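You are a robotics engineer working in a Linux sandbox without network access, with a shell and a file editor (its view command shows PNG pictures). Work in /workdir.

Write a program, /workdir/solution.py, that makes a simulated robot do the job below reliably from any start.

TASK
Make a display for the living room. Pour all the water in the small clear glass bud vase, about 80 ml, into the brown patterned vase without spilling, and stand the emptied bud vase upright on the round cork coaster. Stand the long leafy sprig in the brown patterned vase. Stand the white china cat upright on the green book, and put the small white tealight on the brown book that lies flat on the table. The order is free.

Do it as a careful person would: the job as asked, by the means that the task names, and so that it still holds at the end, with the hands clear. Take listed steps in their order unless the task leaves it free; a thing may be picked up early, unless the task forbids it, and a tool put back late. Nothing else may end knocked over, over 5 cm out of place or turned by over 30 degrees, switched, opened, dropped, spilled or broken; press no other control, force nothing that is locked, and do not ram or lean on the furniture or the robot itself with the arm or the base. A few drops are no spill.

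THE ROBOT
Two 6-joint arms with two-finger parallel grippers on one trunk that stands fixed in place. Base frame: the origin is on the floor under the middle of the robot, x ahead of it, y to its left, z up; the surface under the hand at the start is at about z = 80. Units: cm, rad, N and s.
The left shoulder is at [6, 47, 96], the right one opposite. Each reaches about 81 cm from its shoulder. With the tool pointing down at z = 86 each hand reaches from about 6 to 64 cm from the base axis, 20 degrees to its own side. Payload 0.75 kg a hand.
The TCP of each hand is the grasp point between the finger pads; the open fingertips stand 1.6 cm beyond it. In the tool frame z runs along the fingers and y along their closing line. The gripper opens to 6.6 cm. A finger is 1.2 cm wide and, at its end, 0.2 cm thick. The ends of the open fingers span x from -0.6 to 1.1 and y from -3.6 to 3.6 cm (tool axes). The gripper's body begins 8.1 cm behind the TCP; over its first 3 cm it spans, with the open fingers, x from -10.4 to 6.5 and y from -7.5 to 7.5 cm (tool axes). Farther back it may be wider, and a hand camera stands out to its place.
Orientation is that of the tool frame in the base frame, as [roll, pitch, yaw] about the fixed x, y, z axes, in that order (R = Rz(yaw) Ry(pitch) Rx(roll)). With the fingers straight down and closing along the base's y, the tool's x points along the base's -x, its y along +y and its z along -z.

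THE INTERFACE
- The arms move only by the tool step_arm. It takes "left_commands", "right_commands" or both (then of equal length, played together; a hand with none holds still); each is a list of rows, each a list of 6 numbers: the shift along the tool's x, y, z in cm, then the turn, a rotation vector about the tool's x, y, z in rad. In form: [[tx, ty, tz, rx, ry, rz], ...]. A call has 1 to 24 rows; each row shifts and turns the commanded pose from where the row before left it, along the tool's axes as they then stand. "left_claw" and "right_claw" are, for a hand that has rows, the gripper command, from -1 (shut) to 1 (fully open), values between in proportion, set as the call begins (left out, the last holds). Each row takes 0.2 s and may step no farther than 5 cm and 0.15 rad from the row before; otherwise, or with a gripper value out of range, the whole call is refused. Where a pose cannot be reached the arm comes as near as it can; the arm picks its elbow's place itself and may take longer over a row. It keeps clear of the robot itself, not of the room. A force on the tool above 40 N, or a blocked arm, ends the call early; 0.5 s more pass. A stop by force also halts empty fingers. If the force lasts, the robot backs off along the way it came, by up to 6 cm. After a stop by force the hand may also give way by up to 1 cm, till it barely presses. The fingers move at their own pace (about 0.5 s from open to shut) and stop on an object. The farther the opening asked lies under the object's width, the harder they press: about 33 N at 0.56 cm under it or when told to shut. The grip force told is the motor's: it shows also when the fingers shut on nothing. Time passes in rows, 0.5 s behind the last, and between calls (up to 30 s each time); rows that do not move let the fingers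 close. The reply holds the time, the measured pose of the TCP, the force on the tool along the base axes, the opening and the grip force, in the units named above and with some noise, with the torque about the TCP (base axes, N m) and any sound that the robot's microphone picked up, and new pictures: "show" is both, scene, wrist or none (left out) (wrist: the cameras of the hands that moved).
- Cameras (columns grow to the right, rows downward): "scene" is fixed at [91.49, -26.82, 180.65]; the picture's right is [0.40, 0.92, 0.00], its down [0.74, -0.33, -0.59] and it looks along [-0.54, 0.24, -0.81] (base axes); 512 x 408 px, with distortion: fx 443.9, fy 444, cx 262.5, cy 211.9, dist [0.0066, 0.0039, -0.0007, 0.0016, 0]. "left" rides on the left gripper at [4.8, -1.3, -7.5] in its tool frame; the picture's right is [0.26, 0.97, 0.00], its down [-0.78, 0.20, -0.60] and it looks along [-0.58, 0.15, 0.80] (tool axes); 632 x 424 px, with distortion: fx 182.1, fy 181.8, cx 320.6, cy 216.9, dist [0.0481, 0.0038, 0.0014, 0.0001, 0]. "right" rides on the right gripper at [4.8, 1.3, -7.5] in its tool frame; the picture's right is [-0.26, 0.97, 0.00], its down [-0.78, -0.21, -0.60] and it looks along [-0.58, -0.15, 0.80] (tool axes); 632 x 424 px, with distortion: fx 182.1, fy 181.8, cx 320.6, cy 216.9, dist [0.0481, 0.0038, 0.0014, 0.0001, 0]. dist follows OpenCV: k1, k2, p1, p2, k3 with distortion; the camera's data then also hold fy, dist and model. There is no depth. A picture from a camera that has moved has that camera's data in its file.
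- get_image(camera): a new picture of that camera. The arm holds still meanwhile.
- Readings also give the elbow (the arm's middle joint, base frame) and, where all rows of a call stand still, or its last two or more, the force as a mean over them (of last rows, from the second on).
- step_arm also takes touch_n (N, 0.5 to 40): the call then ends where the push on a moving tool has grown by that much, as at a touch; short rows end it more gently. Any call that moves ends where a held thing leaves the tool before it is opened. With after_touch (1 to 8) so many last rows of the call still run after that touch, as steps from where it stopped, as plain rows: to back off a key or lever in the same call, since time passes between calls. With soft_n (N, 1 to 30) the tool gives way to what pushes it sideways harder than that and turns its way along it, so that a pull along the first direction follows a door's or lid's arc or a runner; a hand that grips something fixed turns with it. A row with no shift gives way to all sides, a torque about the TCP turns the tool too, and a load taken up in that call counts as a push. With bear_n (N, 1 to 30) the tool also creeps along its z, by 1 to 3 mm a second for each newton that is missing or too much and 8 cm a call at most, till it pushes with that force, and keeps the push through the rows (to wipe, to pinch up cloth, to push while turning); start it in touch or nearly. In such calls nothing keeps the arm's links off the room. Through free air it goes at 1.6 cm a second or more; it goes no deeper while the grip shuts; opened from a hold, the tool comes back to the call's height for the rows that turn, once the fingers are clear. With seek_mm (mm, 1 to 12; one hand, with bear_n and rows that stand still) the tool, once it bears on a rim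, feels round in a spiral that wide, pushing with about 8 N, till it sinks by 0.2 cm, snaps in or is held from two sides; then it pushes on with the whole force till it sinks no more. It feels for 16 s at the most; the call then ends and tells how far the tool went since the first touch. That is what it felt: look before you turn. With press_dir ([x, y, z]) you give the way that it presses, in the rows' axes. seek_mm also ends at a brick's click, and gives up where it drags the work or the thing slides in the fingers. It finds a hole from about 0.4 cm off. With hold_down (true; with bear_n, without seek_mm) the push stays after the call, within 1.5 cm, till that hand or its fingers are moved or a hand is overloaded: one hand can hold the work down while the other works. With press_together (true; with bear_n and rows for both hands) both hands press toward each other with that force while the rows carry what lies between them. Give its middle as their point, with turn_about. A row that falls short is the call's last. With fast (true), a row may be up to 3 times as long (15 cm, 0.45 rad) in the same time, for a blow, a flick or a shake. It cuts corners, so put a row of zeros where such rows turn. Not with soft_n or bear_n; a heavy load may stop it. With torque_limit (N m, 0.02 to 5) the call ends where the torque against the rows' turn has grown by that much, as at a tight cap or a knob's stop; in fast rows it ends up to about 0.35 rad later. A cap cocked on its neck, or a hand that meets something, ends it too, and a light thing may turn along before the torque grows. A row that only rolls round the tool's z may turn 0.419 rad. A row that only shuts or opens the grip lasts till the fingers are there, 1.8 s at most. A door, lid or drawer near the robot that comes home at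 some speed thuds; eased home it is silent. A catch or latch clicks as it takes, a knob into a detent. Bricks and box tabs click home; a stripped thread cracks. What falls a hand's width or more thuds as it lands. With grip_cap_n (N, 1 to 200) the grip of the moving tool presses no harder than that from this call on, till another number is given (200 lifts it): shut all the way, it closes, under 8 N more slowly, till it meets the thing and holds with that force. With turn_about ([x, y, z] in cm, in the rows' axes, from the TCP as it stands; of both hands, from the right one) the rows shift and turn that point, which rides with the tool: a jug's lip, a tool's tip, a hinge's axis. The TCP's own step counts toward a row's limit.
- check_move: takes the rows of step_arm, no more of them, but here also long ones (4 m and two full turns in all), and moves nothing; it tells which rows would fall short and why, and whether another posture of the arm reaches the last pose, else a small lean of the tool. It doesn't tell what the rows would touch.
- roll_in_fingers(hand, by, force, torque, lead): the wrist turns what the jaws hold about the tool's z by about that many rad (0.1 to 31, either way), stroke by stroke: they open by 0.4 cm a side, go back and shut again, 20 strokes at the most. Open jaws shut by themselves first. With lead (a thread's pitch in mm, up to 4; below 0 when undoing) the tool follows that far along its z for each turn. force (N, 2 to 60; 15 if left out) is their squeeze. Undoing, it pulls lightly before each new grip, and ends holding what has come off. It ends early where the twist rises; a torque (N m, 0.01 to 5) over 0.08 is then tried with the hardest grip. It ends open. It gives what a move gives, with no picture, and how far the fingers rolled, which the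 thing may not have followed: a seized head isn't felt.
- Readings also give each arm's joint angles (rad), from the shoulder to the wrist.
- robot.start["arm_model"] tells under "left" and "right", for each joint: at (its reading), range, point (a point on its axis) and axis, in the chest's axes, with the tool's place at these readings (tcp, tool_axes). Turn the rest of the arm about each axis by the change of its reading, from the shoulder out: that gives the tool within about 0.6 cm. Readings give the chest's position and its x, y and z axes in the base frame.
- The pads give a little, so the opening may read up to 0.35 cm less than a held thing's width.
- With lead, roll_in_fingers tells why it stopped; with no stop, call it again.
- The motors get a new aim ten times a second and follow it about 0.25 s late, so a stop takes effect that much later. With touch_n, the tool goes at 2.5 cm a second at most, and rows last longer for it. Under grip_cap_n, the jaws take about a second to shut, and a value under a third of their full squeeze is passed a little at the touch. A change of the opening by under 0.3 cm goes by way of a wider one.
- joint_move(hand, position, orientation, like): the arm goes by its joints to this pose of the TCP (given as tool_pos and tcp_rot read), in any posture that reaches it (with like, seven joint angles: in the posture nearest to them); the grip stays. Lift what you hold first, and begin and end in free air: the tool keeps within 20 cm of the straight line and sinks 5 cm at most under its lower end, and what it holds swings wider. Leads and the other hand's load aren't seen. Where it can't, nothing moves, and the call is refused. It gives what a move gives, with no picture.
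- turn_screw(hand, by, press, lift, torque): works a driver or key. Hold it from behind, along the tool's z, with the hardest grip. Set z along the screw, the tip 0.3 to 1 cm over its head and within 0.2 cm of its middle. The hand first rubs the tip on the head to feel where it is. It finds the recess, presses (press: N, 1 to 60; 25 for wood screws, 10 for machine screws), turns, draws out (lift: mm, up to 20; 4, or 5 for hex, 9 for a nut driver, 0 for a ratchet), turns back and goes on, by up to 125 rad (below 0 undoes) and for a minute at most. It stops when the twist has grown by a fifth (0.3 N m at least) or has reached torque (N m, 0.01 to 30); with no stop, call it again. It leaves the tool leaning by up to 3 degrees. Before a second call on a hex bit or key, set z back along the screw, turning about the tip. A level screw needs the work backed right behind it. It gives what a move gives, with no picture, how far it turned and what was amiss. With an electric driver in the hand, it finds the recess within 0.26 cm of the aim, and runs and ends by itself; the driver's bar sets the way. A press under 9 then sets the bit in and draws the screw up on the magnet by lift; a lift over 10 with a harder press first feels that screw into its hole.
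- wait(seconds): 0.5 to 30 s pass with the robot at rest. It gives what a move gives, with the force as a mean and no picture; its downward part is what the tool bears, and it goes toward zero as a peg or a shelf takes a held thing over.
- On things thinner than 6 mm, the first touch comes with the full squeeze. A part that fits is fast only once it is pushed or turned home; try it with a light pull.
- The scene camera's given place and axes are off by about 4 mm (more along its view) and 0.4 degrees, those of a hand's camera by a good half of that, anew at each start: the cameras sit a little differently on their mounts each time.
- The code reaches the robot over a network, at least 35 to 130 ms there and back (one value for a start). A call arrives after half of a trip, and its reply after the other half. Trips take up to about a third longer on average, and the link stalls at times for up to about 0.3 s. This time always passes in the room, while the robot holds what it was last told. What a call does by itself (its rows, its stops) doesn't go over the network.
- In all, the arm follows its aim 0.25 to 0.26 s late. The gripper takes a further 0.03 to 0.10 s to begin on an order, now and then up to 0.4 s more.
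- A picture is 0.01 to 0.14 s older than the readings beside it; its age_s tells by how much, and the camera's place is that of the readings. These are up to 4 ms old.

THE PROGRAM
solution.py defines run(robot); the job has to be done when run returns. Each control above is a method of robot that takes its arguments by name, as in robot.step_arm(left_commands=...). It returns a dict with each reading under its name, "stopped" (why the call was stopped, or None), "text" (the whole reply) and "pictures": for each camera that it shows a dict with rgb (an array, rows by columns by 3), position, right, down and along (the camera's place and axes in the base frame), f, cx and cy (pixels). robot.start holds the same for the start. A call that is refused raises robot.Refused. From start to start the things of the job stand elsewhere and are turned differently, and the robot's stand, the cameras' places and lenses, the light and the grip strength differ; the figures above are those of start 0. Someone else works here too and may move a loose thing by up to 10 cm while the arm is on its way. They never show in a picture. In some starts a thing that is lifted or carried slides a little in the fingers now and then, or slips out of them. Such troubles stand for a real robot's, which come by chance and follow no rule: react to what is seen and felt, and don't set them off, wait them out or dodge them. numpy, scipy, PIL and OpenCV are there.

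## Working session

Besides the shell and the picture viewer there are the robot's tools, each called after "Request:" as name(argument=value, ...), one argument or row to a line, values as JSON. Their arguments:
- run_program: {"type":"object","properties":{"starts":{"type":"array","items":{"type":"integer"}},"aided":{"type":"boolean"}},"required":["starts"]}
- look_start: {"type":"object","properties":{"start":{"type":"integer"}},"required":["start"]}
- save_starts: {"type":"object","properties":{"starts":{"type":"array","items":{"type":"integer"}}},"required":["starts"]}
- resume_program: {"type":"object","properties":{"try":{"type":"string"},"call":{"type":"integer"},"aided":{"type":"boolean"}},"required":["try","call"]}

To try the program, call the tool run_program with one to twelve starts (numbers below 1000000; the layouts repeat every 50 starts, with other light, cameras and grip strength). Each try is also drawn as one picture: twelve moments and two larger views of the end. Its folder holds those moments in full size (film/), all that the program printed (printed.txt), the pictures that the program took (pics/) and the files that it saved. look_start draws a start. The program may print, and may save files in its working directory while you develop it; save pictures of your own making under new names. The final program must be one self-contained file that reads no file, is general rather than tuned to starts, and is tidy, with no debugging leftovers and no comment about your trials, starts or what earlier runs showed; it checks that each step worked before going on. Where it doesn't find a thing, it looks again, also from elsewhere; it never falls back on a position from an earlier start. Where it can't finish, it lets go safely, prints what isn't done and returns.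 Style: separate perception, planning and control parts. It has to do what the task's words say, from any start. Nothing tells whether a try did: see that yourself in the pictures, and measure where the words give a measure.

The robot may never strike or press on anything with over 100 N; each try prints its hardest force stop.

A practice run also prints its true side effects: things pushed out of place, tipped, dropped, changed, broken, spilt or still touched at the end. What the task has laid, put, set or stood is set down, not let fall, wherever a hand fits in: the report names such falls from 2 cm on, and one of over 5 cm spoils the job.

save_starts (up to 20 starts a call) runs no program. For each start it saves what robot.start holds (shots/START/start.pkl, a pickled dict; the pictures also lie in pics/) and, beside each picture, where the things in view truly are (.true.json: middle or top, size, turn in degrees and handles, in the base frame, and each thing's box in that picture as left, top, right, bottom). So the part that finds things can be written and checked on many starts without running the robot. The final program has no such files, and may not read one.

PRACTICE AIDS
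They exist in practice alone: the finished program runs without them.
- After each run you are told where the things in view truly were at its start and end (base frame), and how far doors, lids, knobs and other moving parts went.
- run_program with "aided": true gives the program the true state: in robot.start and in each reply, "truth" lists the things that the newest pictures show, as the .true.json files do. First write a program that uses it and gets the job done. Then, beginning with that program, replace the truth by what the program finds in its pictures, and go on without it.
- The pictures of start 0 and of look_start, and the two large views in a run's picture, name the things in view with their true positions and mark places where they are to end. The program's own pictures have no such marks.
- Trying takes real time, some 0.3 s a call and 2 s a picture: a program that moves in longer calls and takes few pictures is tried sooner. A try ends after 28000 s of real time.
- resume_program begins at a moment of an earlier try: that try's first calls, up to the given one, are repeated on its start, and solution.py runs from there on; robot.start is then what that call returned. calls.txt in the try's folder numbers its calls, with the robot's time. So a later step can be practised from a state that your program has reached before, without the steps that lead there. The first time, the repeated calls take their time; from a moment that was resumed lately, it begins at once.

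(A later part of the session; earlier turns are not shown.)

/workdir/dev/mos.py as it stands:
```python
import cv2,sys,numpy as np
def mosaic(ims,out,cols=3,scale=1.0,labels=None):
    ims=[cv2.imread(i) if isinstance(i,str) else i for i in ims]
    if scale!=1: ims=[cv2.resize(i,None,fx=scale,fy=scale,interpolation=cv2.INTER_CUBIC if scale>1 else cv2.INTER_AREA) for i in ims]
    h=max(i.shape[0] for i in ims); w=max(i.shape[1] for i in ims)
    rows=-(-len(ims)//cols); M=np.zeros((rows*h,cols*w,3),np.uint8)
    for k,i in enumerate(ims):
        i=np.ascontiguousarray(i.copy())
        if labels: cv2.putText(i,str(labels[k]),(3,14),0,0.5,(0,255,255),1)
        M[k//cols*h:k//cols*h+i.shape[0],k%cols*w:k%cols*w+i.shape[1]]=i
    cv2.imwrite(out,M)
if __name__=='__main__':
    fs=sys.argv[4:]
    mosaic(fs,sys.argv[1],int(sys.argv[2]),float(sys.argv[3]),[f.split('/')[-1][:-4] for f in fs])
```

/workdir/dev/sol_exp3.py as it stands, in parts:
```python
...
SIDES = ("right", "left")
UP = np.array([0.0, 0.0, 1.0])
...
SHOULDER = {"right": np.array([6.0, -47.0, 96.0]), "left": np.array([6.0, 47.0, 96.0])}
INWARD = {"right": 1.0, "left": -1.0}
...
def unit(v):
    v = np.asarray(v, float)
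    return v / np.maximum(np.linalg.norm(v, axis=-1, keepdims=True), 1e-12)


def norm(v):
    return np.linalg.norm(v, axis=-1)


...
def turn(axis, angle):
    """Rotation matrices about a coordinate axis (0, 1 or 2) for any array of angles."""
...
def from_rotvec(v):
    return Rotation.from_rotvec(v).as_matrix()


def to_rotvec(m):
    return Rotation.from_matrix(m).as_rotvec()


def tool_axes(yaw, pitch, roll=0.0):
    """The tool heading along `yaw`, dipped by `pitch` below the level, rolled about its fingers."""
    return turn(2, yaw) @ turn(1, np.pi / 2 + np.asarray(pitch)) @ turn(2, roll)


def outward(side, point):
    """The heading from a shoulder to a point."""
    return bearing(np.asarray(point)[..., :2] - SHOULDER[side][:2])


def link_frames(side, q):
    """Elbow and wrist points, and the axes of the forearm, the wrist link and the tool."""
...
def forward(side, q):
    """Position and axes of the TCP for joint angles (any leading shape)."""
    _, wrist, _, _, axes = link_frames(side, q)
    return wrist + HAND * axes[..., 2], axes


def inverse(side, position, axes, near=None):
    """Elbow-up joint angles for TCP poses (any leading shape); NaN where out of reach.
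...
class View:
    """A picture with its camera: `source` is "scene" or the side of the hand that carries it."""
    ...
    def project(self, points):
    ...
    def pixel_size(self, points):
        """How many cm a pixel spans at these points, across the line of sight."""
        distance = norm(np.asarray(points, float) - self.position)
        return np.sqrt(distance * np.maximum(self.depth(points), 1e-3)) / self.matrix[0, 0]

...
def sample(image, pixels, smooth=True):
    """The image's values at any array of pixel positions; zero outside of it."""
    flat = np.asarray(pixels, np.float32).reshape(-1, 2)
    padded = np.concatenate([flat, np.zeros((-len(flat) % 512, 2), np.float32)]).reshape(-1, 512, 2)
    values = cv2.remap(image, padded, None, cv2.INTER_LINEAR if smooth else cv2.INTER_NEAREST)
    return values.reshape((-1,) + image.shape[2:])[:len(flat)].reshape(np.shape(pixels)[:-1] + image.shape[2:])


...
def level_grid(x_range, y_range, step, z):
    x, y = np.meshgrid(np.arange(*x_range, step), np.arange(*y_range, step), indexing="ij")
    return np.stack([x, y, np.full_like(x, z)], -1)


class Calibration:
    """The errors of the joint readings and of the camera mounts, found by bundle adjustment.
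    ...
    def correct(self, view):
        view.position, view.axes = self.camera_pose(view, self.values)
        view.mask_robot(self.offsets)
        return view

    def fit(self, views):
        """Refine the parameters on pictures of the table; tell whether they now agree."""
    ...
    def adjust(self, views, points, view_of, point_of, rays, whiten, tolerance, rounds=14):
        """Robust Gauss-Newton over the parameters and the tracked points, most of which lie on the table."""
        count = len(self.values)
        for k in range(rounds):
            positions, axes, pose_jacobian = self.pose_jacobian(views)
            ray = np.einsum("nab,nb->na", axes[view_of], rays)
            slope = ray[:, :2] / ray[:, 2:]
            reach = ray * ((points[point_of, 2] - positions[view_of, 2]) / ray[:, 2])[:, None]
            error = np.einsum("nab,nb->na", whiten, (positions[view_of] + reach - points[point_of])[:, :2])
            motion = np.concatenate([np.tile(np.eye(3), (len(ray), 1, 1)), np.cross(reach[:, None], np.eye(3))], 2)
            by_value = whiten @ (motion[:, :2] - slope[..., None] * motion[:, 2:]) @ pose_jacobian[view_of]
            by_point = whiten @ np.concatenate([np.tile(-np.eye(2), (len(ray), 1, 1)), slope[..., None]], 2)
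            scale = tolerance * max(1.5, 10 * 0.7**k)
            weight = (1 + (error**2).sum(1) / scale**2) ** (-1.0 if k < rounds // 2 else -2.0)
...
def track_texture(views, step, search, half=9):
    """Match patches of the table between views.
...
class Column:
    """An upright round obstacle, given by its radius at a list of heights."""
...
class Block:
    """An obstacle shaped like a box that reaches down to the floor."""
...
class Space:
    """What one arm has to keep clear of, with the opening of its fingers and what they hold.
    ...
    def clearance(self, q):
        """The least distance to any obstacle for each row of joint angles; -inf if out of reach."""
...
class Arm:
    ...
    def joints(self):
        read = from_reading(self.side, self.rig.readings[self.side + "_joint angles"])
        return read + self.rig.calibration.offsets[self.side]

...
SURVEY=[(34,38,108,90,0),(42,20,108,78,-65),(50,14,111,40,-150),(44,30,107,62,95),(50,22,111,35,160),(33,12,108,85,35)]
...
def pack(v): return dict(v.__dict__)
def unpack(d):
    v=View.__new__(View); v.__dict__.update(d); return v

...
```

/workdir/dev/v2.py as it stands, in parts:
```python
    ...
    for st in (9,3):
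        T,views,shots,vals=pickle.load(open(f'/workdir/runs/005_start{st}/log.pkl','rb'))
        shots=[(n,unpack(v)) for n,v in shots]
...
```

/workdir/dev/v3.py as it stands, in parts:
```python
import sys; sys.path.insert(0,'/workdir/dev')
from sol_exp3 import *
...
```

View /workdir/view/a.png

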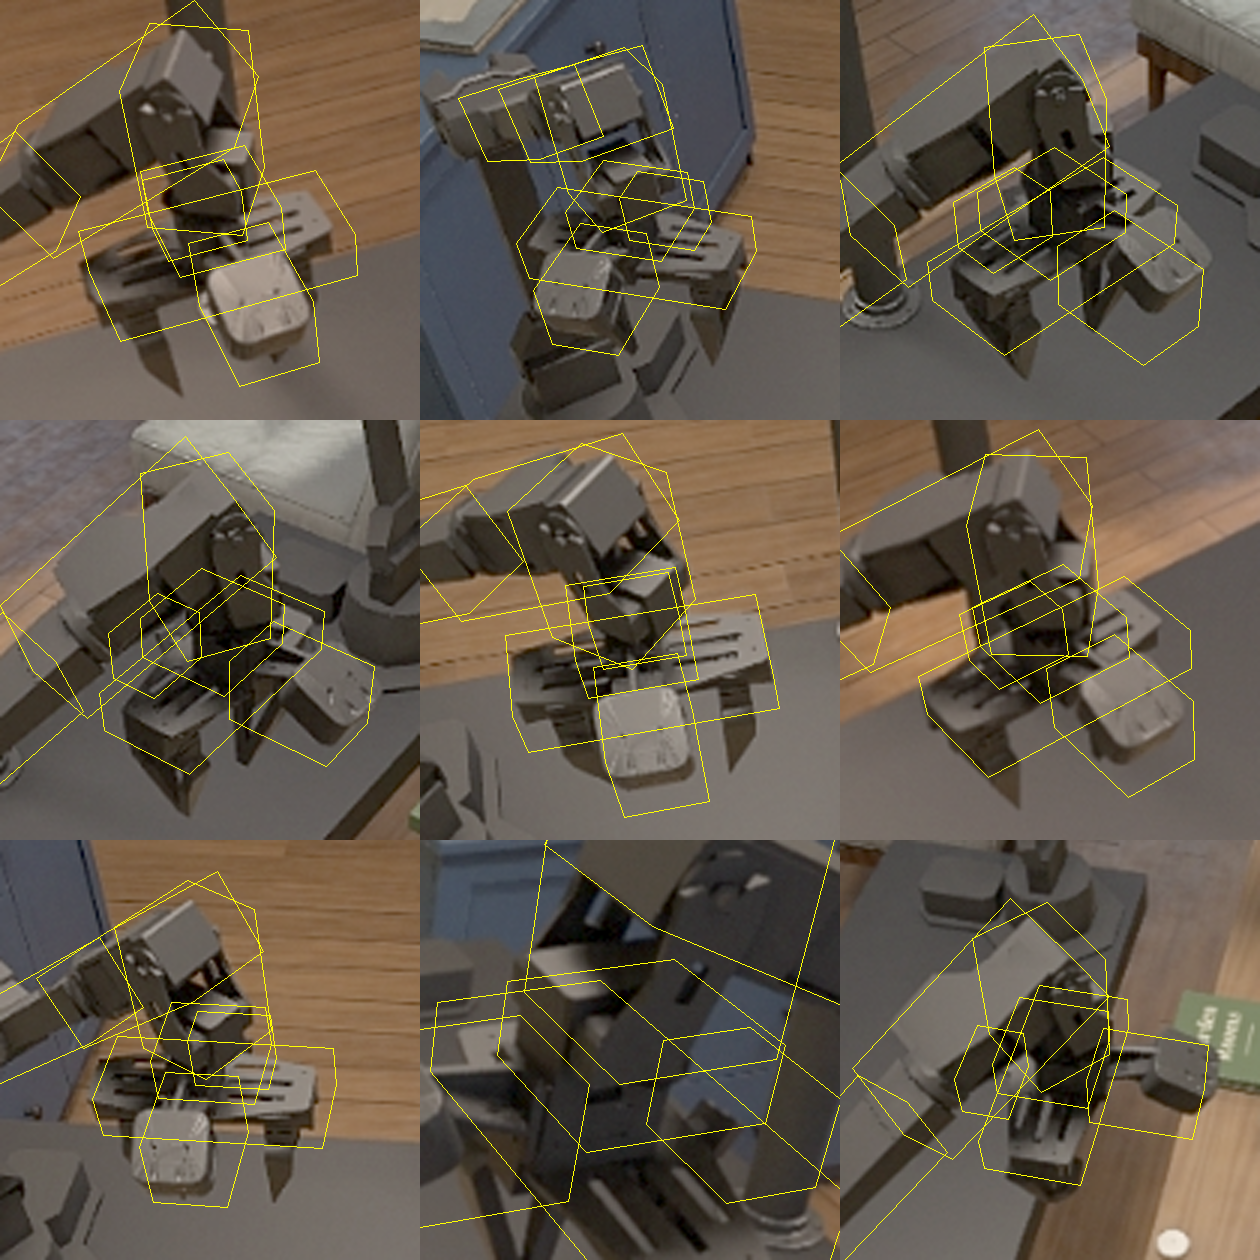

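```bash
cd /workdir && cat > dev/v4.py <<'EOF'
import sys; sys.path.insert(0,'/workdir/dev')
from sol_exp3 import *
from mos import mosaic
ims=[]
for st in (9,3):
    T,views,shots,vals=pickle.load(open(f'/workdir/runs/005_start{st}/log.pkl','rb'))
    c=np.array(T['sprig']['centre']); print(T['sprig'])
    for n,v in shots:
        if n!='sprig': continue
        v=unpack(v); k=32
        y,x=np.meshgrid(np.arange(-20,20,1/k),np.arange(-4.5,4.5,1/k))
        P=np.stack([c[0]+x,c[1]+y,0*x+80.25],-1)
        im=cv2.remap(v.rgb[...,::-1].copy(),v.project(P).astype(np.float32),None,cv2.INTER_CUBIC)
        for t in range(-20,20,2): im[::12,(t+20)*k]=(0,255,255); cv2.putText(im,str(t),((t+20)*k,26),0,0.4,(0,255,255))
        im[int(4.5*k),::12]=(0,255,255)
        cv2.putText(im,str(v.position.round(1)),(5,280),0,0.5,(255,255,255))
        ims.append(im)
mosaic(ims[:5],'/workdir/view/a.png',1)
EOF
python3 dev/v4.py
```

```text
{'name': 'bay sprig', 'centre': [60.1, -6.0, 80.5], 'size': [7.1, 1.2, 36.0], 'yaw': 0.0, 'tilt': 90, 'foot_top_z': [79.6, 81.3]}
{'name': 'bay sprig', 'centre': [60.1, -11.0, 80.5], 'size': [7.1, 1.2, 36.0], 'yaw': 0.0, 'tilt': 90, 'foot_top_z': [79.6, 81.3]}
```

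View /workdir/view/a.png

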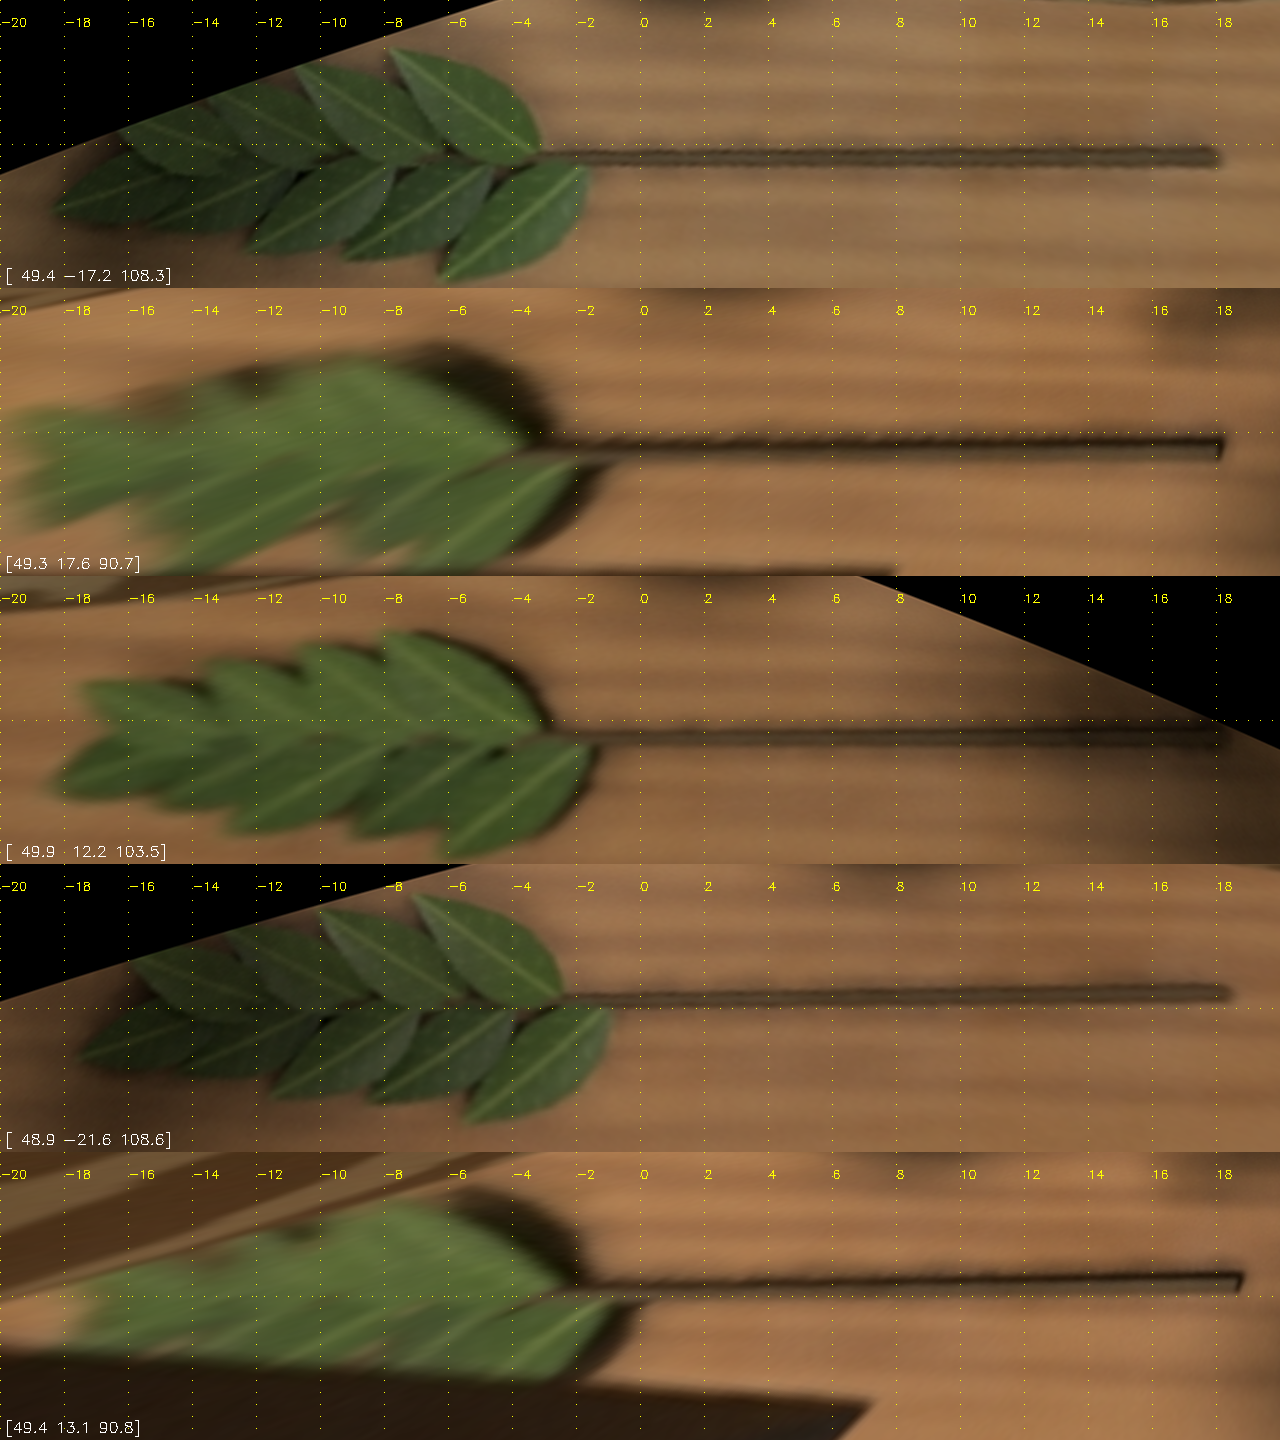

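```bash
cd /workdir && cat > dev/c1.py <<'EOF'
import sys; sys.path.insert(0,'/workdir/dev')
from sol_exp3 import *
from mos import mosaic
def show(v):
    print('   scene',v[:3],np.degrees(v[3:6]))
    for t in v[6:].reshape(2,-1): print('     off',np.degrees(t[:6]),'mount',t[6:9],np.degrees(t[9:12]))
T,views,shots,vals=pickle.load(open('/workdir/runs/005_start3/log.pkl','rb'))
views=[unpack(v) for v in views]; shots=[unpack(v) for n,v in shots]
print(pickle.load(open('/workdir/dev/th3.pkl','rb')))
show(vals)
cal=Calibration(); t=time.time(); print(cal.fit(views),cal.stats,time.time()-t); show(cal.values)
P=cal.points
im=np.zeros((int(73/.1),int(126/.1),3),np.uint8)
grid=level_grid((22,95),(-66,60),0.1,80.)
im=sample(views[0].rgb[...,::-1].copy(),views[0].project(grid))
for p in P:
    c=(int((p[1]+66)*10),int((p[0]-22)*10)); h=p[2]-80
    cv2.putText(im,'%d'%round(h*10),c,0,0.35,(0,255,0) if abs(h)<0.1 else (0,0,255) if h>0 else (255,100,0))
cv2.imwrite('/workdir/view/a.png',im)
print(cal.fit(views),cal.stats,time.time()-t); show(cal.values)
print(cal.fit(views+shots),cal.stats,time.time()-t); show(cal.values)
EOF
python3 dev/c1.py
```

```text
[-0.59  0.2  -0.29 -0.   -0.    0.   -0.   -0.   -0.    0.02 -0.01  0.   -0.24 -0.04  0.12 -0.   -0.    0.   -0.   -0.01  0.    0.02  0.   -0.03 -0.02  0.18  0.03  0.   -0.   -0.  ]
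   scene [-1.06  0.44 -0.94] [-0.32 -0.06  0.09]
     off [ 0.1   0.37 -0.    1.37 -1.03  0.06] mount [-0.32  0.01 -0.06] [-0.16 -0.01  0.02]
     off [ 0.05 -0.06  0.87  0.76 -0.36 -1.76] mount [-0.01  0.11 -0.14] [-0.05 -0.03 -0.01]
True [(299, np.float64(0.8160535117056856)), (1093, np.float64(0.8362305580969808)), (1331, np.float64(0.821938392186326))] 6.280282020568848
   scene [-1.06  0.44 -0.94] [-0.32 -0.06  0.09]
     off [ 0.1   0.37 -0.    1.37 -1.03  0.06] mount [-0.32  0.01 -0.06] [-0.16 -0.01  0.02]
     off [ 0.05 -0.06  0.87  0.76 -0.36 -1.76] mount [-0.01  0.11 -0.14] [-0.05 -0.03 -0.01]
True [(294, np.float64(0.8061224489795918)), (1080, np.float64(0.8425925925925926)), (1334, np.float64(0.8223388305847077))] 12.229473352432251
   scene [-0.98  0.49 -0.99] [-0.35 -0.    0.11]
     off [ 0.12  0.38 -0.05  1.35 -0.99  0.05] mount [-0.31 -0.01 -0.06] [-0.18 -0.01  0.02]
     off [ 0.07 -0.11  0.93  0.74 -0.38 -1.78] mount [-0.    0.11 -0.14] [-0.06 -0.04 -0.01]
True [(283, np.float64(0.7385159010600707)), (1863, np.float64(0.7815351583467526)), (2216, np.float64(0.7888086642599278))] 24.00295901298523
   scene [-1.23  0.37 -0.32] [-0.28 -0.35  0.11]
     off [ 0.06  0.21 -0.39  1.21 -0.73  0.18] mount [-0.35  0.03  0.04] [-0.17  0.01  0.02]
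     off [ 0.02  0.04  0.04  0.96  0.19 -1.74] mount [ 0.03  0.14 -0.03] [-0.01 -0.13 -0.01]
```

View /workdir/view/a.png

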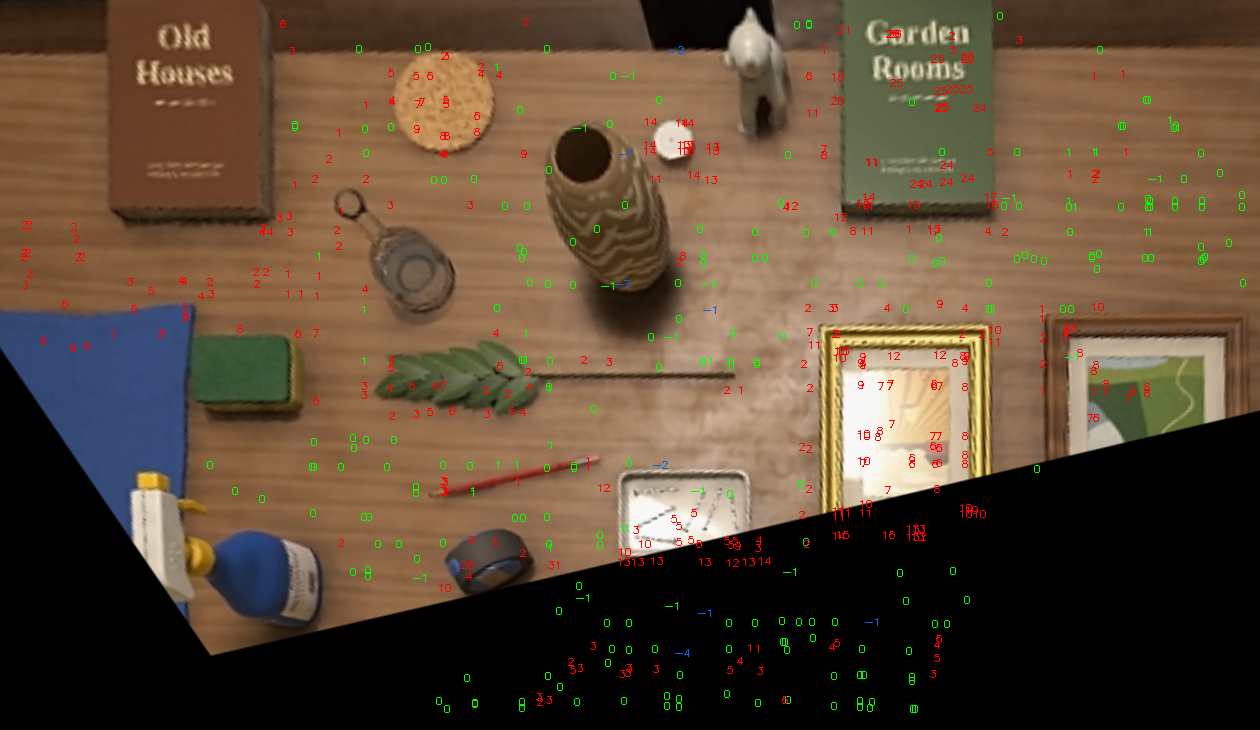

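```bash
cd /workdir && cat dev/exp2.py | head -40; cat > dev/c2.py <<'EOF'
import sys; sys.path.insert(0,'/workdir/dev')
from sol_exp3 import *
def load4(st):
    L=pickle.load(open(f'/workdir/runs/004_start{st}/log.pkl','rb')); views=[]; R={}
    for tag,r in L:
        R.update(r)
        if isinstance(tag,tuple) and not isinstance(tag[1],np.ndarray): continue
        for cam,p in r.get('pictures',{}).items():
            if cam=='scene' and tag!='start': continue
            if cam!='scene' and not (isinstance(tag,tuple) and tag[0]==cam): continue
            views.append(View(cam,p,R))
    return views
def load5(st):
    T,views,shots,vals=pickle.load(open(f'/workdir/runs/005_start{st}/log.pkl','rb'))
    return [unpack(v) for v in views]+[unpack(v) for n,v in shots if n not in ('hand','pose')]
def torques(side,q):
    elbow,wrist,forearm,link,tool=link_frames(side,q); sh=SHOULDER[side]; ay=turn(2,q[0])[:,1]
    ms=[(0.5*(sh+elbow),0.8),(0.45*elbow+0.55*wrist,0.32),(0.15*elbow+0.85*wrist,0.41),(wrist+tool@[-1.3,0,9.6],0.82)]
    ax=[(sh,UP,0),(sh,ay,0),(elbow,ay,1),(wrist,forearm[:,2],3),(wrist,forearm[:,1],3),(wrist,tool[:,2],3)]
    return np.array([sum(np.cross(c-p,[0,0,-0.0981*m])@a for c,m in ms[k:]) for p,a,k in ax])
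if __name__=='__main__':
    for st in (3,0,2,5,9):
        views=(load4(st) if st!=9 else [])+(load5(st) if st in(3,9) else [])
        cal=Calibration(); cal.fit(views); print(st,len(views),cal.stats)
        points,s=track_texture(views,0.2,6)
        for v in views: v.rgb=None; v.free=None
        pickle.dump(([pack(v) for v in views],points,s,cal.values),open(f'/workdir/dev/trk{st}.pkl','wb'))
EOF
time python3 dev/c2.py
```

```text
import pickle,time,os
LOG=[]
def pose(r,s): return np.array(r[s+'_tool_pos']),from_rpy(r[s+'_tcp_rot'])
def run(robot):
    LOG.append(('start',robot.start))
    rng=np.random.default_rng(1)
    for s,sg in (('right',-1),('left',1)):
        P=[]
        while len(P)<22:
            pit=rng.uniform(0,90); roll=rng.uniform(-170,170)
            p=np.array([rng.uniform(28,62),sg*rng.uniform(-8,42),rng.uniform(106,112) if pit>55 else rng.uniform(113,117)])
            R=radial(s,p,np.radians(pit),np.radians(roll))
            if pit>50 and rng.random()<0.5: R=Rot.from_rotvec(rng.normal(size=3)*0.25).as_matrix()@R
            q=ik(s,p,R)
            if q is None or abs(q[3])>1.2: continue
            cam=p+R@[4.8,0,-7.5]; d=R@[-.3,0,.95]
            if d[2]>-0.45: continue
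            h=cam+d*(80-cam[2])/d[2]
            if not(35<h[0]<75 and abs(h[1])<45): continue
            P.append((p,R,q))
        P.sort(key=lambda a:a[2][5])
        P=P+[P[-4],P[-2],P[-4],P[-6],P[-4]]
        for p,R,q in P:
            try: r=robot.joint_move(hand=s,position=list(p),orientation=rpy(R),like=uncanon(s,q))
            except robot.Refused as e: print('refused',e); continue
            r=robot.step_arm(**{s+'_commands':[[0]*6]},show='wrist')
            LOG.append(((s,p,R),r))
        p=np.array([30,sg*47,112.]); R=radial(s,p,0.1,0); q=ik(s,p,R)
        p=np.array([48,sg*47,118.]); R=radial(s,p,0.0,0); q=ik(s,p,R)
        robot.joint_move(hand=s,position=list(p),orientation=rpy(R),like=uncanon(s,q))
        for c in (1,0.5,0,-0.4,-0.8,-1,1):
            r=robot.step_arm(**{s+'_commands':[[0]*6]*3,s+'_claw':c},show='wrist' if s=='left' else 'both')
            print(c,r[s+'_opening'],r[s+'_grip_force'])
            LOG.append((('claw',s,c),r))
        p=np.array([30,sg*47,118.]); R=radial(s,p,1.5,0); q=ik(s,p,R)
        robot.joint_move(hand=s,position=list(p),orientation=rpy(R),like=uncanon(s,q))
    pickle.dump(LOG,open('log.pkl','wb'))
3 85 [(729, np.float64(0.7791495198902606)), (6469, np.float64(0.8206832586180244)), (7071, np.float64(0.821383114128129))]
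0 55 [(461, np.float64(0.7093275488069414)), (5175, np.float64(0.8680193236714976)), (6192, np.float64(0.8444767441860465))]
2 55 [(376, np.float64(0.7207446808510638)), (5313, np.float64(0.862601166948993)), (5706, np.float64(0.8724150017525412))]
5 55 [(313, np.float64(0.7699680511182109)), (4629, np.float64(0.8721106070425578)), (5137, np.float64(0.8460190772824606))]
9 31 [(354, np.float64(0.8022598870056498)), (2015, np.float64(0.8913151364764268)), (1886, np.float64(0.8711558854718982))]
real	3m7.360s
user	3m14.884s
sys	0m2.290s
```

```bash
cd /workdir && cat > dev/c3.py <<'EOF'
import sys; sys.path.insert(0,'/workdir/dev')
from c2 import *
def make(extra):
    n={'comp':5,'sign':5,'gain':6,'harm':12,'len':3,'base':5,'dir':6}
    sp={'comp':[.003,.003,.03,.03,.05],'sign':[.01]*5,'gain':[.02]*6,'harm':[.02]*12,'len':[.3]*3,'base':[.3,.3,.3,.01,.01],'dir':[.01]*6}
    per=np.r_[0.02,0.01,0.01,[0.06]*3,[0.22]*3,[0.004]*3]
    sl={}
    for e in extra: sl[e]=slice(len(per),len(per)+n[e]); per=np.r_[per,sp[e]]
    class C(Calibration):
        SPREAD=np.r_[[.6]*3,[.008]*3,per,per]
        @staticmethod
        def camera_pose(view,values):
            position,axes=view.told
            if view.source=='scene': return position+values[:3],from_rotvec(values[3:6])@axes
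            own=values[6:].reshape(2,-1)[SIDES.index(view.source)]; q0=view.joints[view.source]; q=q0+own[:6]
            if 'comp' in sl: q[1:]+=own[sl['comp']]*view.tq[1:]
            if 'sign' in sl: q[1:]+=own[sl['sign']]*np.tanh(view.tq[1:]/0.05)
            if 'gain' in sl: q+=own[sl['gain']]*(q0-[0.4*INWARD[view.source],0,1.5,0,1,0])
            if 'dir' in sl: q+=own[sl['dir']]*view.dir
            if 'harm' in sl: q+=own[sl['harm']][:6]*np.sin(q0)+own[sl['harm']][6:]*np.cos(q0)
            tcp,tool=forward(view.source,q)
            if 'len' in sl:
                e,w,_,_,_=link_frames(view.source,q); l=own[sl['len']]
                tcp=tcp+l[0]*unit(e-SHOULDER[view.source])+l[1]*unit(w-e)+l[2]*tool[:,2]*0
            if 'base' in sl:
                b=own[sl['base']]; R=from_rotvec([b[3],b[4],0]); tcp=SHOULDER[view.source]+b[:3]+R@(tcp-SHOULDER[view.source]); tool=R@tool
            rt,rT=view.tool
            return tcp+tool@(rT.T@(position-rt)+own[6:9]), tool@from_rotvec(own[9:12])@rT.T@axes
        def pose_jacobian(self,views):
            poses=[self.camera_pose(v,self.values) for v in views]; J=np.zeros((len(views),6,len(self.values))); m=len(per)
            for i,(v,(p,a)) in enumerate(zip(views,poses)):
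                f=0 if v.source=='scene' else 6+m*SIDES.index(v.source)
                for k in range(f,f+(6 if v.source=='scene' else m)):
                    d=self.values.copy(); d[k]+=1e-5; p2,a2=self.camera_pose(v,d); M=a2@a.T
                    J[i,:,k]=np.r_[p2-p,M[2,1],M[0,2],M[1,0]]/1e-5
            return np.array([p for p,_ in poses]),np.array([a for _,a in poses]),J
    return C,sl,len(per)
def cost(cal,views,s):
    view_of,point_of,rays,whiten=s; P=cal.points
    ps=[cal.camera_pose(v,cal.values) for v in views]; pos=np.array([p for p,_ in ps]); ax=np.array([a for _,a in ps])
    ray=np.einsum('nab,nb->na',ax[view_of],rays); reach=ray*((P[point_of,2]-pos[view_of,2])/ray[:,2])[:,None]
    e=np.einsum('nab,nb->na',whiten,(pos[view_of]+reach-P[point_of])[:,:2]); r=(e**2).sum(1)
    return np.mean(r/(1+r/2.25)),np.median(np.sqrt(r))
if __name__=='__main__':
  for st in map(int,sys.argv[1].split(',')):
    views,points,s,vals=pickle.load(open(f'/workdir/dev/trk{st}.pkl','rb')); views=[unpack(v) for v in views]
    last={}
    for v in views:
        if v.source!='scene':
            v.tq=torques(v.source,v.joints[v.source]); v.dir=np.sign(v.joints[v.source]-last.get(v.source,v.joints[v.source])); last[v.source]=v.joints[v.source]
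    for extra in [e.split('+') if e else [] for e in sys.argv[2].split(',')]:
        C,sl,m=make(extra); cal=C(); cal.values[:6]=vals[:6]; cal.values[6:18]=vals[6:18]; cal.values[6+m:18+m]=vals[18:]
        ag=cal.adjust(views,points,*s,1.0,rounds=10)
        print(st,extra,'cost %.4f med %.3f'%cost(cal,views,s),'inl %.3f'%ag.mean(),'scene',cal.values[:3])
        for own in cal.values[6:].reshape(2,-1):
            print('      off',np.degrees(own[:6]),'m',own[6:9],*[f'{e} {own[sl[e]]*(1 if e in ("len",) else 57.3 if e!="base" else np.array([1,1,1,57.3,57.3]))}' for e in extra])
EOF
time python3 dev/c3.py 3,0 ,comp,sign,gain,len,base,dir
```

```text
3 [] cost 0.4926 med 0.501 inl 0.816 scene [-0.85  0.21 -0.08]
      off [-0.06 -0.2  -0.12  1.2  -0.84  0.04] m [-0.24 -0.02  0.08]
      off [-0.04 -0.19 -0.01  1.07  0.27 -1.62] m [-0.01  0.15 -0.01]
3 ['comp'] cost 0.4897 med 0.497 inl 0.818 scene [-0.86  0.28 -0.14]
      off [-0.04 -0.21 -0.26  1.19 -0.83  0.06] m [-0.25 -0.02  0.15] comp [ 0.    0.03  0.2   0.08 -0.38]
      off [-0.01 -0.33  0.23  1.06  0.18 -1.61] m [-0.01  0.15  0.04] comp [ 0.01 -0.03 -0.01  0.11 -0.01]
3 ['sign'] cost 0.4908 med 0.500 inl 0.817 scene [-0.83  0.19 -0.1 ]
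      off [-0.05 -0.1  -0.06  1.2  -0.82  0.05] m [-0.24 -0.02  0.09] sign [-0.1  -0.06  0.01 -0.02 -0.02]
      off [-0.03 -0.09 -0.01  1.06  0.35 -1.61] m [-0.    0.15 -0.02] sign [-0.09 -0.01 -0.   -0.08 -0.  ]
3 ['gain'] cost 0.4835 med 0.500 inl 0.823 scene [-0.8   0.19 -0.15]
      off [-0.13 -0.23 -0.14  1.19 -0.73  0.05] m [-0.25 -0.02  0.16] gain [ 0.06 -0.07 -0.08 -0.2  -0.1  -0.  ]
      off [-0.06 -0.26  0.12  1.06  0.15 -1.58] m [-0.    0.15  0.08] gain [-0.05 -0.01 -0.03  0.06 -0.1  -0.01]
3 ['len'] cost 0.4906 med 0.501 inl 0.817 scene [-0.92  0.3  -0.09]
      off [-0.04 -0.21 -0.12  1.2  -0.83  0.05] m [-0.24 -0.02  0.08] len [-0.01  0.01  0.  ]
      off [-0.03 -0.24  0.01  1.07  0.27 -1.62] m [-0.01  0.15 -0.03] len [-0.06  0.01  0.  ]
3 ['base'] cost 0.4895 med 0.497 inl 0.818 scene [-0.3   0.41 -0.59]
      off [ 0.02 -0.39 -0.12  1.19 -0.82  0.05] m [-0.24 -0.02  0.07] base [ 0.08 -0.06  0.09 -0.11  0.57]
      off [ 0.02 -0.24 -0.02  1.08  0.28 -1.63] m [-0.    0.15 -0.01] base [-0.06 -0.01 -0.02 -0.03  0.4 ]
3 ['dir'] cost 0.4887 med 0.507 inl 0.822 scene [-0.85  0.21 -0.08]
      off [-0.06 -0.22 -0.14  1.19 -0.8   0.05] m [-0.25 -0.01  0.1 ] dir [ 0.    0.02  0.02 -0.01 -0.01 -0.02]
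      off [-0.04 -0.19 -0.    1.08  0.26 -1.63] m [-0.01  0.15 -0.01] dir [-0.   -0.   -0.   -0.   -0.   -0.02]
0 [] cost 0.4237 med 0.445 inl 0.860 scene [0.74 0.14 0.27]
      off [-0.47  0.2  -0.34  0.92 -0.03 -2.7 ] m [-0.08  0.09  0.22]
      off [-1.25  0.26 -0.21  3.53 -1.9   1.62] m [0.09 0.13 0.11]
0 ['comp'] cost 0.4180 med 0.447 inl 0.867 scene [0.68 0.31 0.3 ]
      off [-0.45  0.03 -0.79  0.93  0.03 -2.74] m [-0.08  0.09  0.32] comp [ 0.01  0.11  0.12  0.04 -0.28]
      off [-1.23  0.    0.69  3.52 -2.04  1.6 ] m [0.08 0.13 0.13] comp [ 0.02 -0.17 -0.11  0.25  0.53]
0 ['sign'] cost 0.4232 med 0.447 inl 0.861 scene [0.74 0.14 0.31]
      off [-0.49  0.1  -0.17  0.92 -0.02 -2.71] m [-0.07  0.09  0.21] sign [ 0.1  -0.17 -0.01 -0.03 -0.  ]
      off [-1.25  0.16 -0.13  3.53 -1.87  1.63] m [0.09 0.13 0.09] sign [ 0.16 -0.13 -0.02 -0.04  0.04]
0 ['gain'] cost 0.4168 med 0.442 inl 0.864 scene [0.68 0.38 0.36]
      off [-0.45  0.14 -0.45  0.93  0.13 -2.73] m [-0.06  0.09  0.29] gain [ 0.03  0.13  0.08 -0.01 -0.06 -0.01]
      off [-1.2   0.08  0.02  3.51 -2.    1.62] m [0.08 0.12 0.12] gain [ 0.03  0.03 -0.07  0.13 -0.04  0.01]
0 ['len'] cost 0.4192 med 0.440 inl 0.864 scene [0.9  0.37 0.3 ]
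      off [-0.43  0.29 -0.44  0.92  0.05 -2.7 ] m [-0.08  0.09  0.23] len [ 0.08  0.06 -0.  ]
      off [-1.18  0.25 -0.21  3.53 -1.89  1.62] m [0.09 0.13 0.1 ] len [-0.02  0.01  0.  ]
0 ['base'] cost 0.4012 med 0.421 inl 0.871 scene [0.5  0.28 0.37]
      off [-0.41  0.15 -0.26  0.92 -0.1  -2.73] m [-0.09  0.1   0.22] base [ 0.06  0.05 -0.09  0.08 -0.11]
      off [-1.05  0.58 -0.25  3.49 -1.93  1.58] m [0.08 0.13 0.13] base [-0.21 -0.16 -0.04  0.13 -0.55]
0 ['dir'] cost 0.4184 med 0.435 inl 0.863 scene [0.72 0.11 0.31]
      off [-0.48  0.18 -0.33  0.9  -0.03 -2.67] m [-0.08  0.09  0.23] dir [-0.   -0.   -0.01  0.   -0.01 -0.01]
      off [-1.25  0.26 -0.24  3.52 -1.9   1.66] m [0.09 0.13 0.12] dir [-0.    0.   -0.    0.01 -0.01 -0.01]
real	0m19.259s
user	0m33.404s
sys	0m0.282s
```

```bash
cd /workdir && python3 dev/c3.py 2,5,9 , 2>&1 | head -20; cat > dev/c4.py <<'EOF'
import sys; sys.path.insert(0,'/workdir/dev')
from c2 import *
T,views,shots,vals=pickle.load(open('/workdir/runs/005_start9/log.pkl','rb'))
views=[unpack(v) for v in views]
base={s:[v for v in views if v.source==s][0] for s in SIDES}
def fake(s,q):
    b=base[s]; v=copy.copy(b); tcp,tool=forward(s,q); rt,rT=b.tool
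    v.told=(tcp+tool@rT.T@(b.told[0]-rt),tool@rT.T@b.told[1]); v.tool=(tcp,tool); v.joints={s:q}; v.position,v.axes=v.told; return v
cal=Calibration()
SP=np.r_[[0.6]*3,[0.008]*3,np.tile(np.r_[0.015,0.007,0.007,[0.05]*3,[0.2]*3,[0.003]*3],2),[100,100,1,1]]
grid=level_grid((28,75),(-55,50),4,80.).reshape(-1,3)
def info(v):
    uv=v.project(grid); slant=norm(grid-v.position)/(v.position[2]-80); fp=v.pixel_size(grid)*slant
    ok=(sample(base[v.source].free,uv,False)>0)&(fp<0.6)&(slant<2.6)
    if ok.sum()<45: return None
    _,_,J=cal.pose_jacobian([v]); J=J[0]
    G=np.zeros((6,4)); d=v.position-[50,0,80]; G[0,0]=G[1,1]=1; G[:3,2]=np.cross(UP,d); G[5,2]=1; G[:3,3]=d
    J=np.c_[J,G]
    reach=grid[ok]-v.position; slope=reach[:,:2]/reach[:,2:]
    motion=np.concatenate([np.tile(np.eye(3),(len(reach),1,1)),np.cross(reach[:,None],np.eye(3))],2)
    A=((motion[:,:2]-slope[...,None]*motion[:,2:])/(0.05+0.4*fp[ok])[:,None,None]).reshape(-1,6)
    C=np.linalg.inv(A.T@A)+np.diag([.03**2]*3+[.0007**2]*3)
    return J.T@np.linalg.solve(C,J),ok
def pose_q(s,c):
    x,y,z,pit,roll,yaw=c; p=np.array([x,-INWARD[s]*y,z],float)
    return inverse(s,p,tool_axes(outward(s,p)+INWARD[s]*np.radians(yaw),np.radians(pit),INWARD[s]*np.radians(roll)))
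W=[]
for s in SIDES:
    for c in [(35,40,84,80,0,0),(35,10,82,70,0,0),(48,18,90,28,0,0),(45,3,104,28,100,0),(60,6,82,40,0,30),(45,3,100,30,90,0),(33,0,82,55,0,0)]:
        q=pose_q(s,c)
        if not np.isfinite(q).all(): continue
        J=np.zeros((3,34)); f=6+12*SIDES.index(s)
        for k in range(6): J[:,f+k]=(forward(s,q+1e-5*np.eye(6)[k])[0]-forward(s,q)[0])/1e-5
        W.append(J)
W=np.array(W)
def score(H):
    C=np.linalg.inv(H+np.diag(SP**-2.)); return np.sqrt(np.einsum('nai,ij,naj->a',W,C,W)/len(W))
def both(c):
    H=0
    for s in SIDES:
        q=pose_q(s,c)
        if not np.isfinite(q).all() or abs(q[3])>1.9 or abs(q[5])>2.7: return None
        if Space(s,{'t':Block((75,0),(52,100),100.),'f':Block((110,0),(34,100),112.),'s':Column(SHOULDER[s],[(80,9),(100,9)])},6.6).clearance(q)[0]<3: return None
        r=info(fake(s,q))
        if r is None: return None
        H=H+r[0]
    return H
old=0
for c in SURVEY:
    for s in SIDES:
        q=pose_q(s,c+(0,)); 
        if np.isfinite(q).all():
            r=info(fake(s,q)); old=old+(r[0] if r else 0)
print('old',score(old))
rng=np.random.default_rng(0); pool=[]
while len(pool)<900:
    c=tuple(int(round(a)) for a in (rng.uniform(22,64),rng.uniform(-8,52),rng.uniform(104,126),rng.uniform(2,22)*5,rng.uniform(-32,32)*5,rng.normal()*30))
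    H=both(c)
    if H is not None: pool.append((c,H))
for n in (6,8,10):
    sel=list(rng.choice(len(pool),n))
    for it in range(3):
        for k in range(n):
            rest=sum(pool[j][1] for i,j in enumerate(sel) if i!=k)
            sel[k]=int(np.argmin([norm(score(rest+H)) for c,H in pool]))
    print(n,score(sum(pool[j][1] for j in sel)),sorted([pool[j][0] for j in sel],key=lambda c:pose_q('right',c)[5]))
EOF
time python3 dev/c4.py
```

```text
2 [] cost 0.4189 med 0.451 inl 0.864 scene [-0.45  0.84 -0.74]
      off [-0.59  0.03 -0.17  3.31  0.15 -1.54] m [-0.1  -0.17  0.21]
      off [ 0.98 -0.21  0.3  -1.02  1.86  0.57] m [ 0.18 -0.17 -0.4 ]
2 [] cost 0.4189 med 0.451 inl 0.864 scene [-0.45  0.84 -0.74]
      off [-0.59  0.03 -0.17  3.31  0.15 -1.54] m [-0.1  -0.17  0.21]
      off [ 0.98 -0.21  0.3  -1.02  1.86  0.57] m [ 0.18 -0.17 -0.4 ]
5 [] cost 0.4332 med 0.448 inl 0.857 scene [ 0.25  0.25 -0.89]
      off [ 0.75  0.35 -0.59 -2.21 -1.37 -0.03] m [ 0.1  -0.08  0.27]
      off [-1.59  0.5  -0.63  4.56 -1.72  2.06] m [-0.26  0.3   0.1 ]
5 [] cost 0.4332 med 0.448 inl 0.857 scene [ 0.25  0.25 -0.89]
      off [ 0.75  0.35 -0.59 -2.21 -1.37 -0.03] m [ 0.1  -0.08  0.27]
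      off [-1.59  0.5  -0.63  4.56 -1.72  2.06] m [-0.26  0.3   0.1 ]
9 [] cost 0.3825 med 0.425 inl 0.882 scene [-0.37 -0.34 -0.35]
      off [ 0.6   0.16 -0.04 -2.05 -0.73 -2.03] m [-0.13 -0.16  0.36]
      off [-0.95  0.42 -0.59  2.58 -0.7   0.33] m [ 0.09  0.08 -0.1 ]
9 [] cost 0.3825 med 0.425 inl 0.882 scene [-0.37 -0.34 -0.35]
      off [ 0.6   0.16 -0.04 -2.05 -0.73 -2.03] m [-0.13 -0.16  0.36]
      off [-0.95  0.42 -0.59  2.58 -0.7   0.33] m [ 0.09  0.08 -0.1 ]
old [0.06 0.06 0.07]
6 [0.03 0.03 0.02] [(50, 19, 108, 85, -146, 4), (26, 13, 110, 12, -121, 26), (29, -5, 109, 16, 96, -18), (44, -7, 109, 31, 126, 42), (25, 51, 117, 40, 154, 27), (23, 21, 109, 48, 18, -45)]
8 [0.02 0.02 0.02] [(50, 19, 108, 85, -146, 4), (26, 13, 110, 12, -121, 26), (37, 19, 112, 20, -137, -79), (27, 51, 110, 16, 107, 54), (29, -5, 109, 16, 96, -18), (44, -7, 109, 31, 126, 42), (25, 51, 117, 40, 154, 27), (23, 21, 109, 48, 18, -45)]
10 [0.02 0.02 0.02] [(50, 19, 108, 85, -146, 4), (29, 16, 114, 13, 150, -39), (37, -5, 108, 28, -5, 28), (26, 13, 110, 12, -121, 26), (37, 19, 112, 20, -137, -79), (27, 51, 110, 16, 107, 54), (29, -5, 109, 16, 96, -18), (27, 1, 110, 86, 1, -48), (25, 51, 117, 40, 154, 27), (42, 0, 110, 52, 160, 47)]
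real	0m9.268s
user	0m9.378s
sys	0m0.067s
```

```bash
cd /workdir && cat > dev/c5.py <<'EOF'
import sys; sys.path.insert(0,'/workdir/dev')
from c2 import *
from c3 import cost
def pose_q(s,c):
    x,y,z,pit,roll,yaw=c; p=np.array([x,-INWARD[s]*y,z],float)
    return inverse(s,p,tool_axes(outward(s,p)+INWARD[s]*np.radians(yaw),np.radians(pit),INWARD[s]*np.radians(roll)))
def err(a,b):
    E=[]
    for k,s in enumerate(SIDES):
        for c in [(35,40,84,80,0,0),(35,10,82,70,0,0),(48,18,90,28,0,0),(45,3,104,28,100,0),(60,6,82,40,0,30),(45,3,100,30,90,0),(33,0,82,55,0,0)]:
            q=pose_q(s,c)
            if np.isfinite(q).all(): E.append(forward(s,q+a[6+12*k:12+12*k])[0]-forward(s,q+b[6+12*k:12+12*k])[0])
    return np.array(E)
if __name__=='__main__':
    views=load5(3)[:13]; ref=pickle.load(open('/workdir/dev/trk3.pkl','rb'))[3]
    cal=Calibration(); cal.values=ref.copy()
    for v in views: cal.correct(v)
    points,s=track_texture(views,0.2,6)
    cal.adjust(views,points,*s,1.0); print('from ref',err(cal.values,ref).mean(0),err(cal.values,ref).std(0),cost(cal,views,s))
    # per-view residual pose under the reference
    cal.values=ref.copy(); sp=cal.SPREAD; cal.SPREAD=sp*1e-4; 
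    class F(Calibration):
        SPREAD=np.tile([.3]*3+[.01]*3,len(views))
        def pose_jacobian(self,views):
            d=self.values.reshape(-1,6); J=np.eye(len(self.values)).reshape(len(views),6,-1)
            return np.array([v.position for v in views])+d[:,:3],from_rotvec(d[:,3:])@np.array([v.axes for v in views]),J
    f=F(); f.adjust(views,points,*s,1.0)
    print(np.c_[f.values.reshape(-1,6)*[1,1,1,57.3,57.3,57.3],np.bincount(s[0])])
    for v in views[1:]: print(v.tool[1].T@(v.told[0]-v.tool[0]),np.degrees(to_rotvec(v.tool[1].T@v.told[1])))
EOF
time python3 dev/c5.py
```

```text
from ref [-0.13  0.07 -0.49] [0.07 0.12 0.1 ] (np.float64(0.4683360022378497), np.float64(0.4855153411502453))
[[  0.13   0.01  -0.09   0.     0.13  -0.01 295.  ]
 [  0.02   0.01  -0.21   0.02   0.46  -0.04 152.  ]
 [  0.    -0.07  -0.15   0.01   0.22   0.17 157.  ]
 [ -0.02   0.01  -0.07  -0.19   0.31  -0.04 131.  ]
 [  0.08  -0.     0.09  -0.03   0.56  -0.01 142.  ]
 [ -0.05  -0.07  -0.13  -0.04   0.31   0.12 174.  ]
 [  0.01  -0.14  -0.21  -0.03   0.27   0.09 260.  ]
 [ -0.02  -0.04  -0.12   0.13   0.43   0.06 215.  ]
 [ -0.02   0.07  -0.14  -0.07   0.22  -0.03 213.  ]
 [ -0.     0.15   0.02  -0.04   0.4   -0.05 138.  ]
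 [ -0.06   0.03  -0.11  -0.     0.29   0.06 194.  ]
 [ -0.09   0.02  -0.19   0.04   0.2   -0.09 187.  ]
 [  0.01   0.03  -0.19   0.14   0.3    0.01 294.  ]]
[ 4.75  1.22 -7.57] [-25.51 -33.39 100.81]
[ 4.73  1.31 -7.51] [-25.7  -33.54 101.  ]
[ 4.84  1.32 -7.53] [-25.83 -33.39 100.94]
[ 4.76  1.36 -7.52] [-25.97 -33.45 100.85]
[ 4.83  1.25 -7.55] [-25.82 -33.17 100.99]
[ 4.72  1.17 -7.5 ] [-25.61 -33.43 101.01]
[ 4.73 -1.22 -7.58] [-31.17 -23.97  72.48]
[ 4.78 -1.34 -7.5 ] [-31.04 -23.95  72.34]
[ 4.82 -1.29 -7.5 ] [-31.33 -23.93  72.44]
[ 4.84 -1.27 -7.54] [-31.3  -24.    72.36]
[ 4.74 -1.19 -7.48] [-31.29 -24.07  72.4 ]
[ 4.81 -1.22 -7.63] [-31.04 -23.92  72.46]
real	0m4.119s
user	0m4.406s
sys	0m0.210s
```

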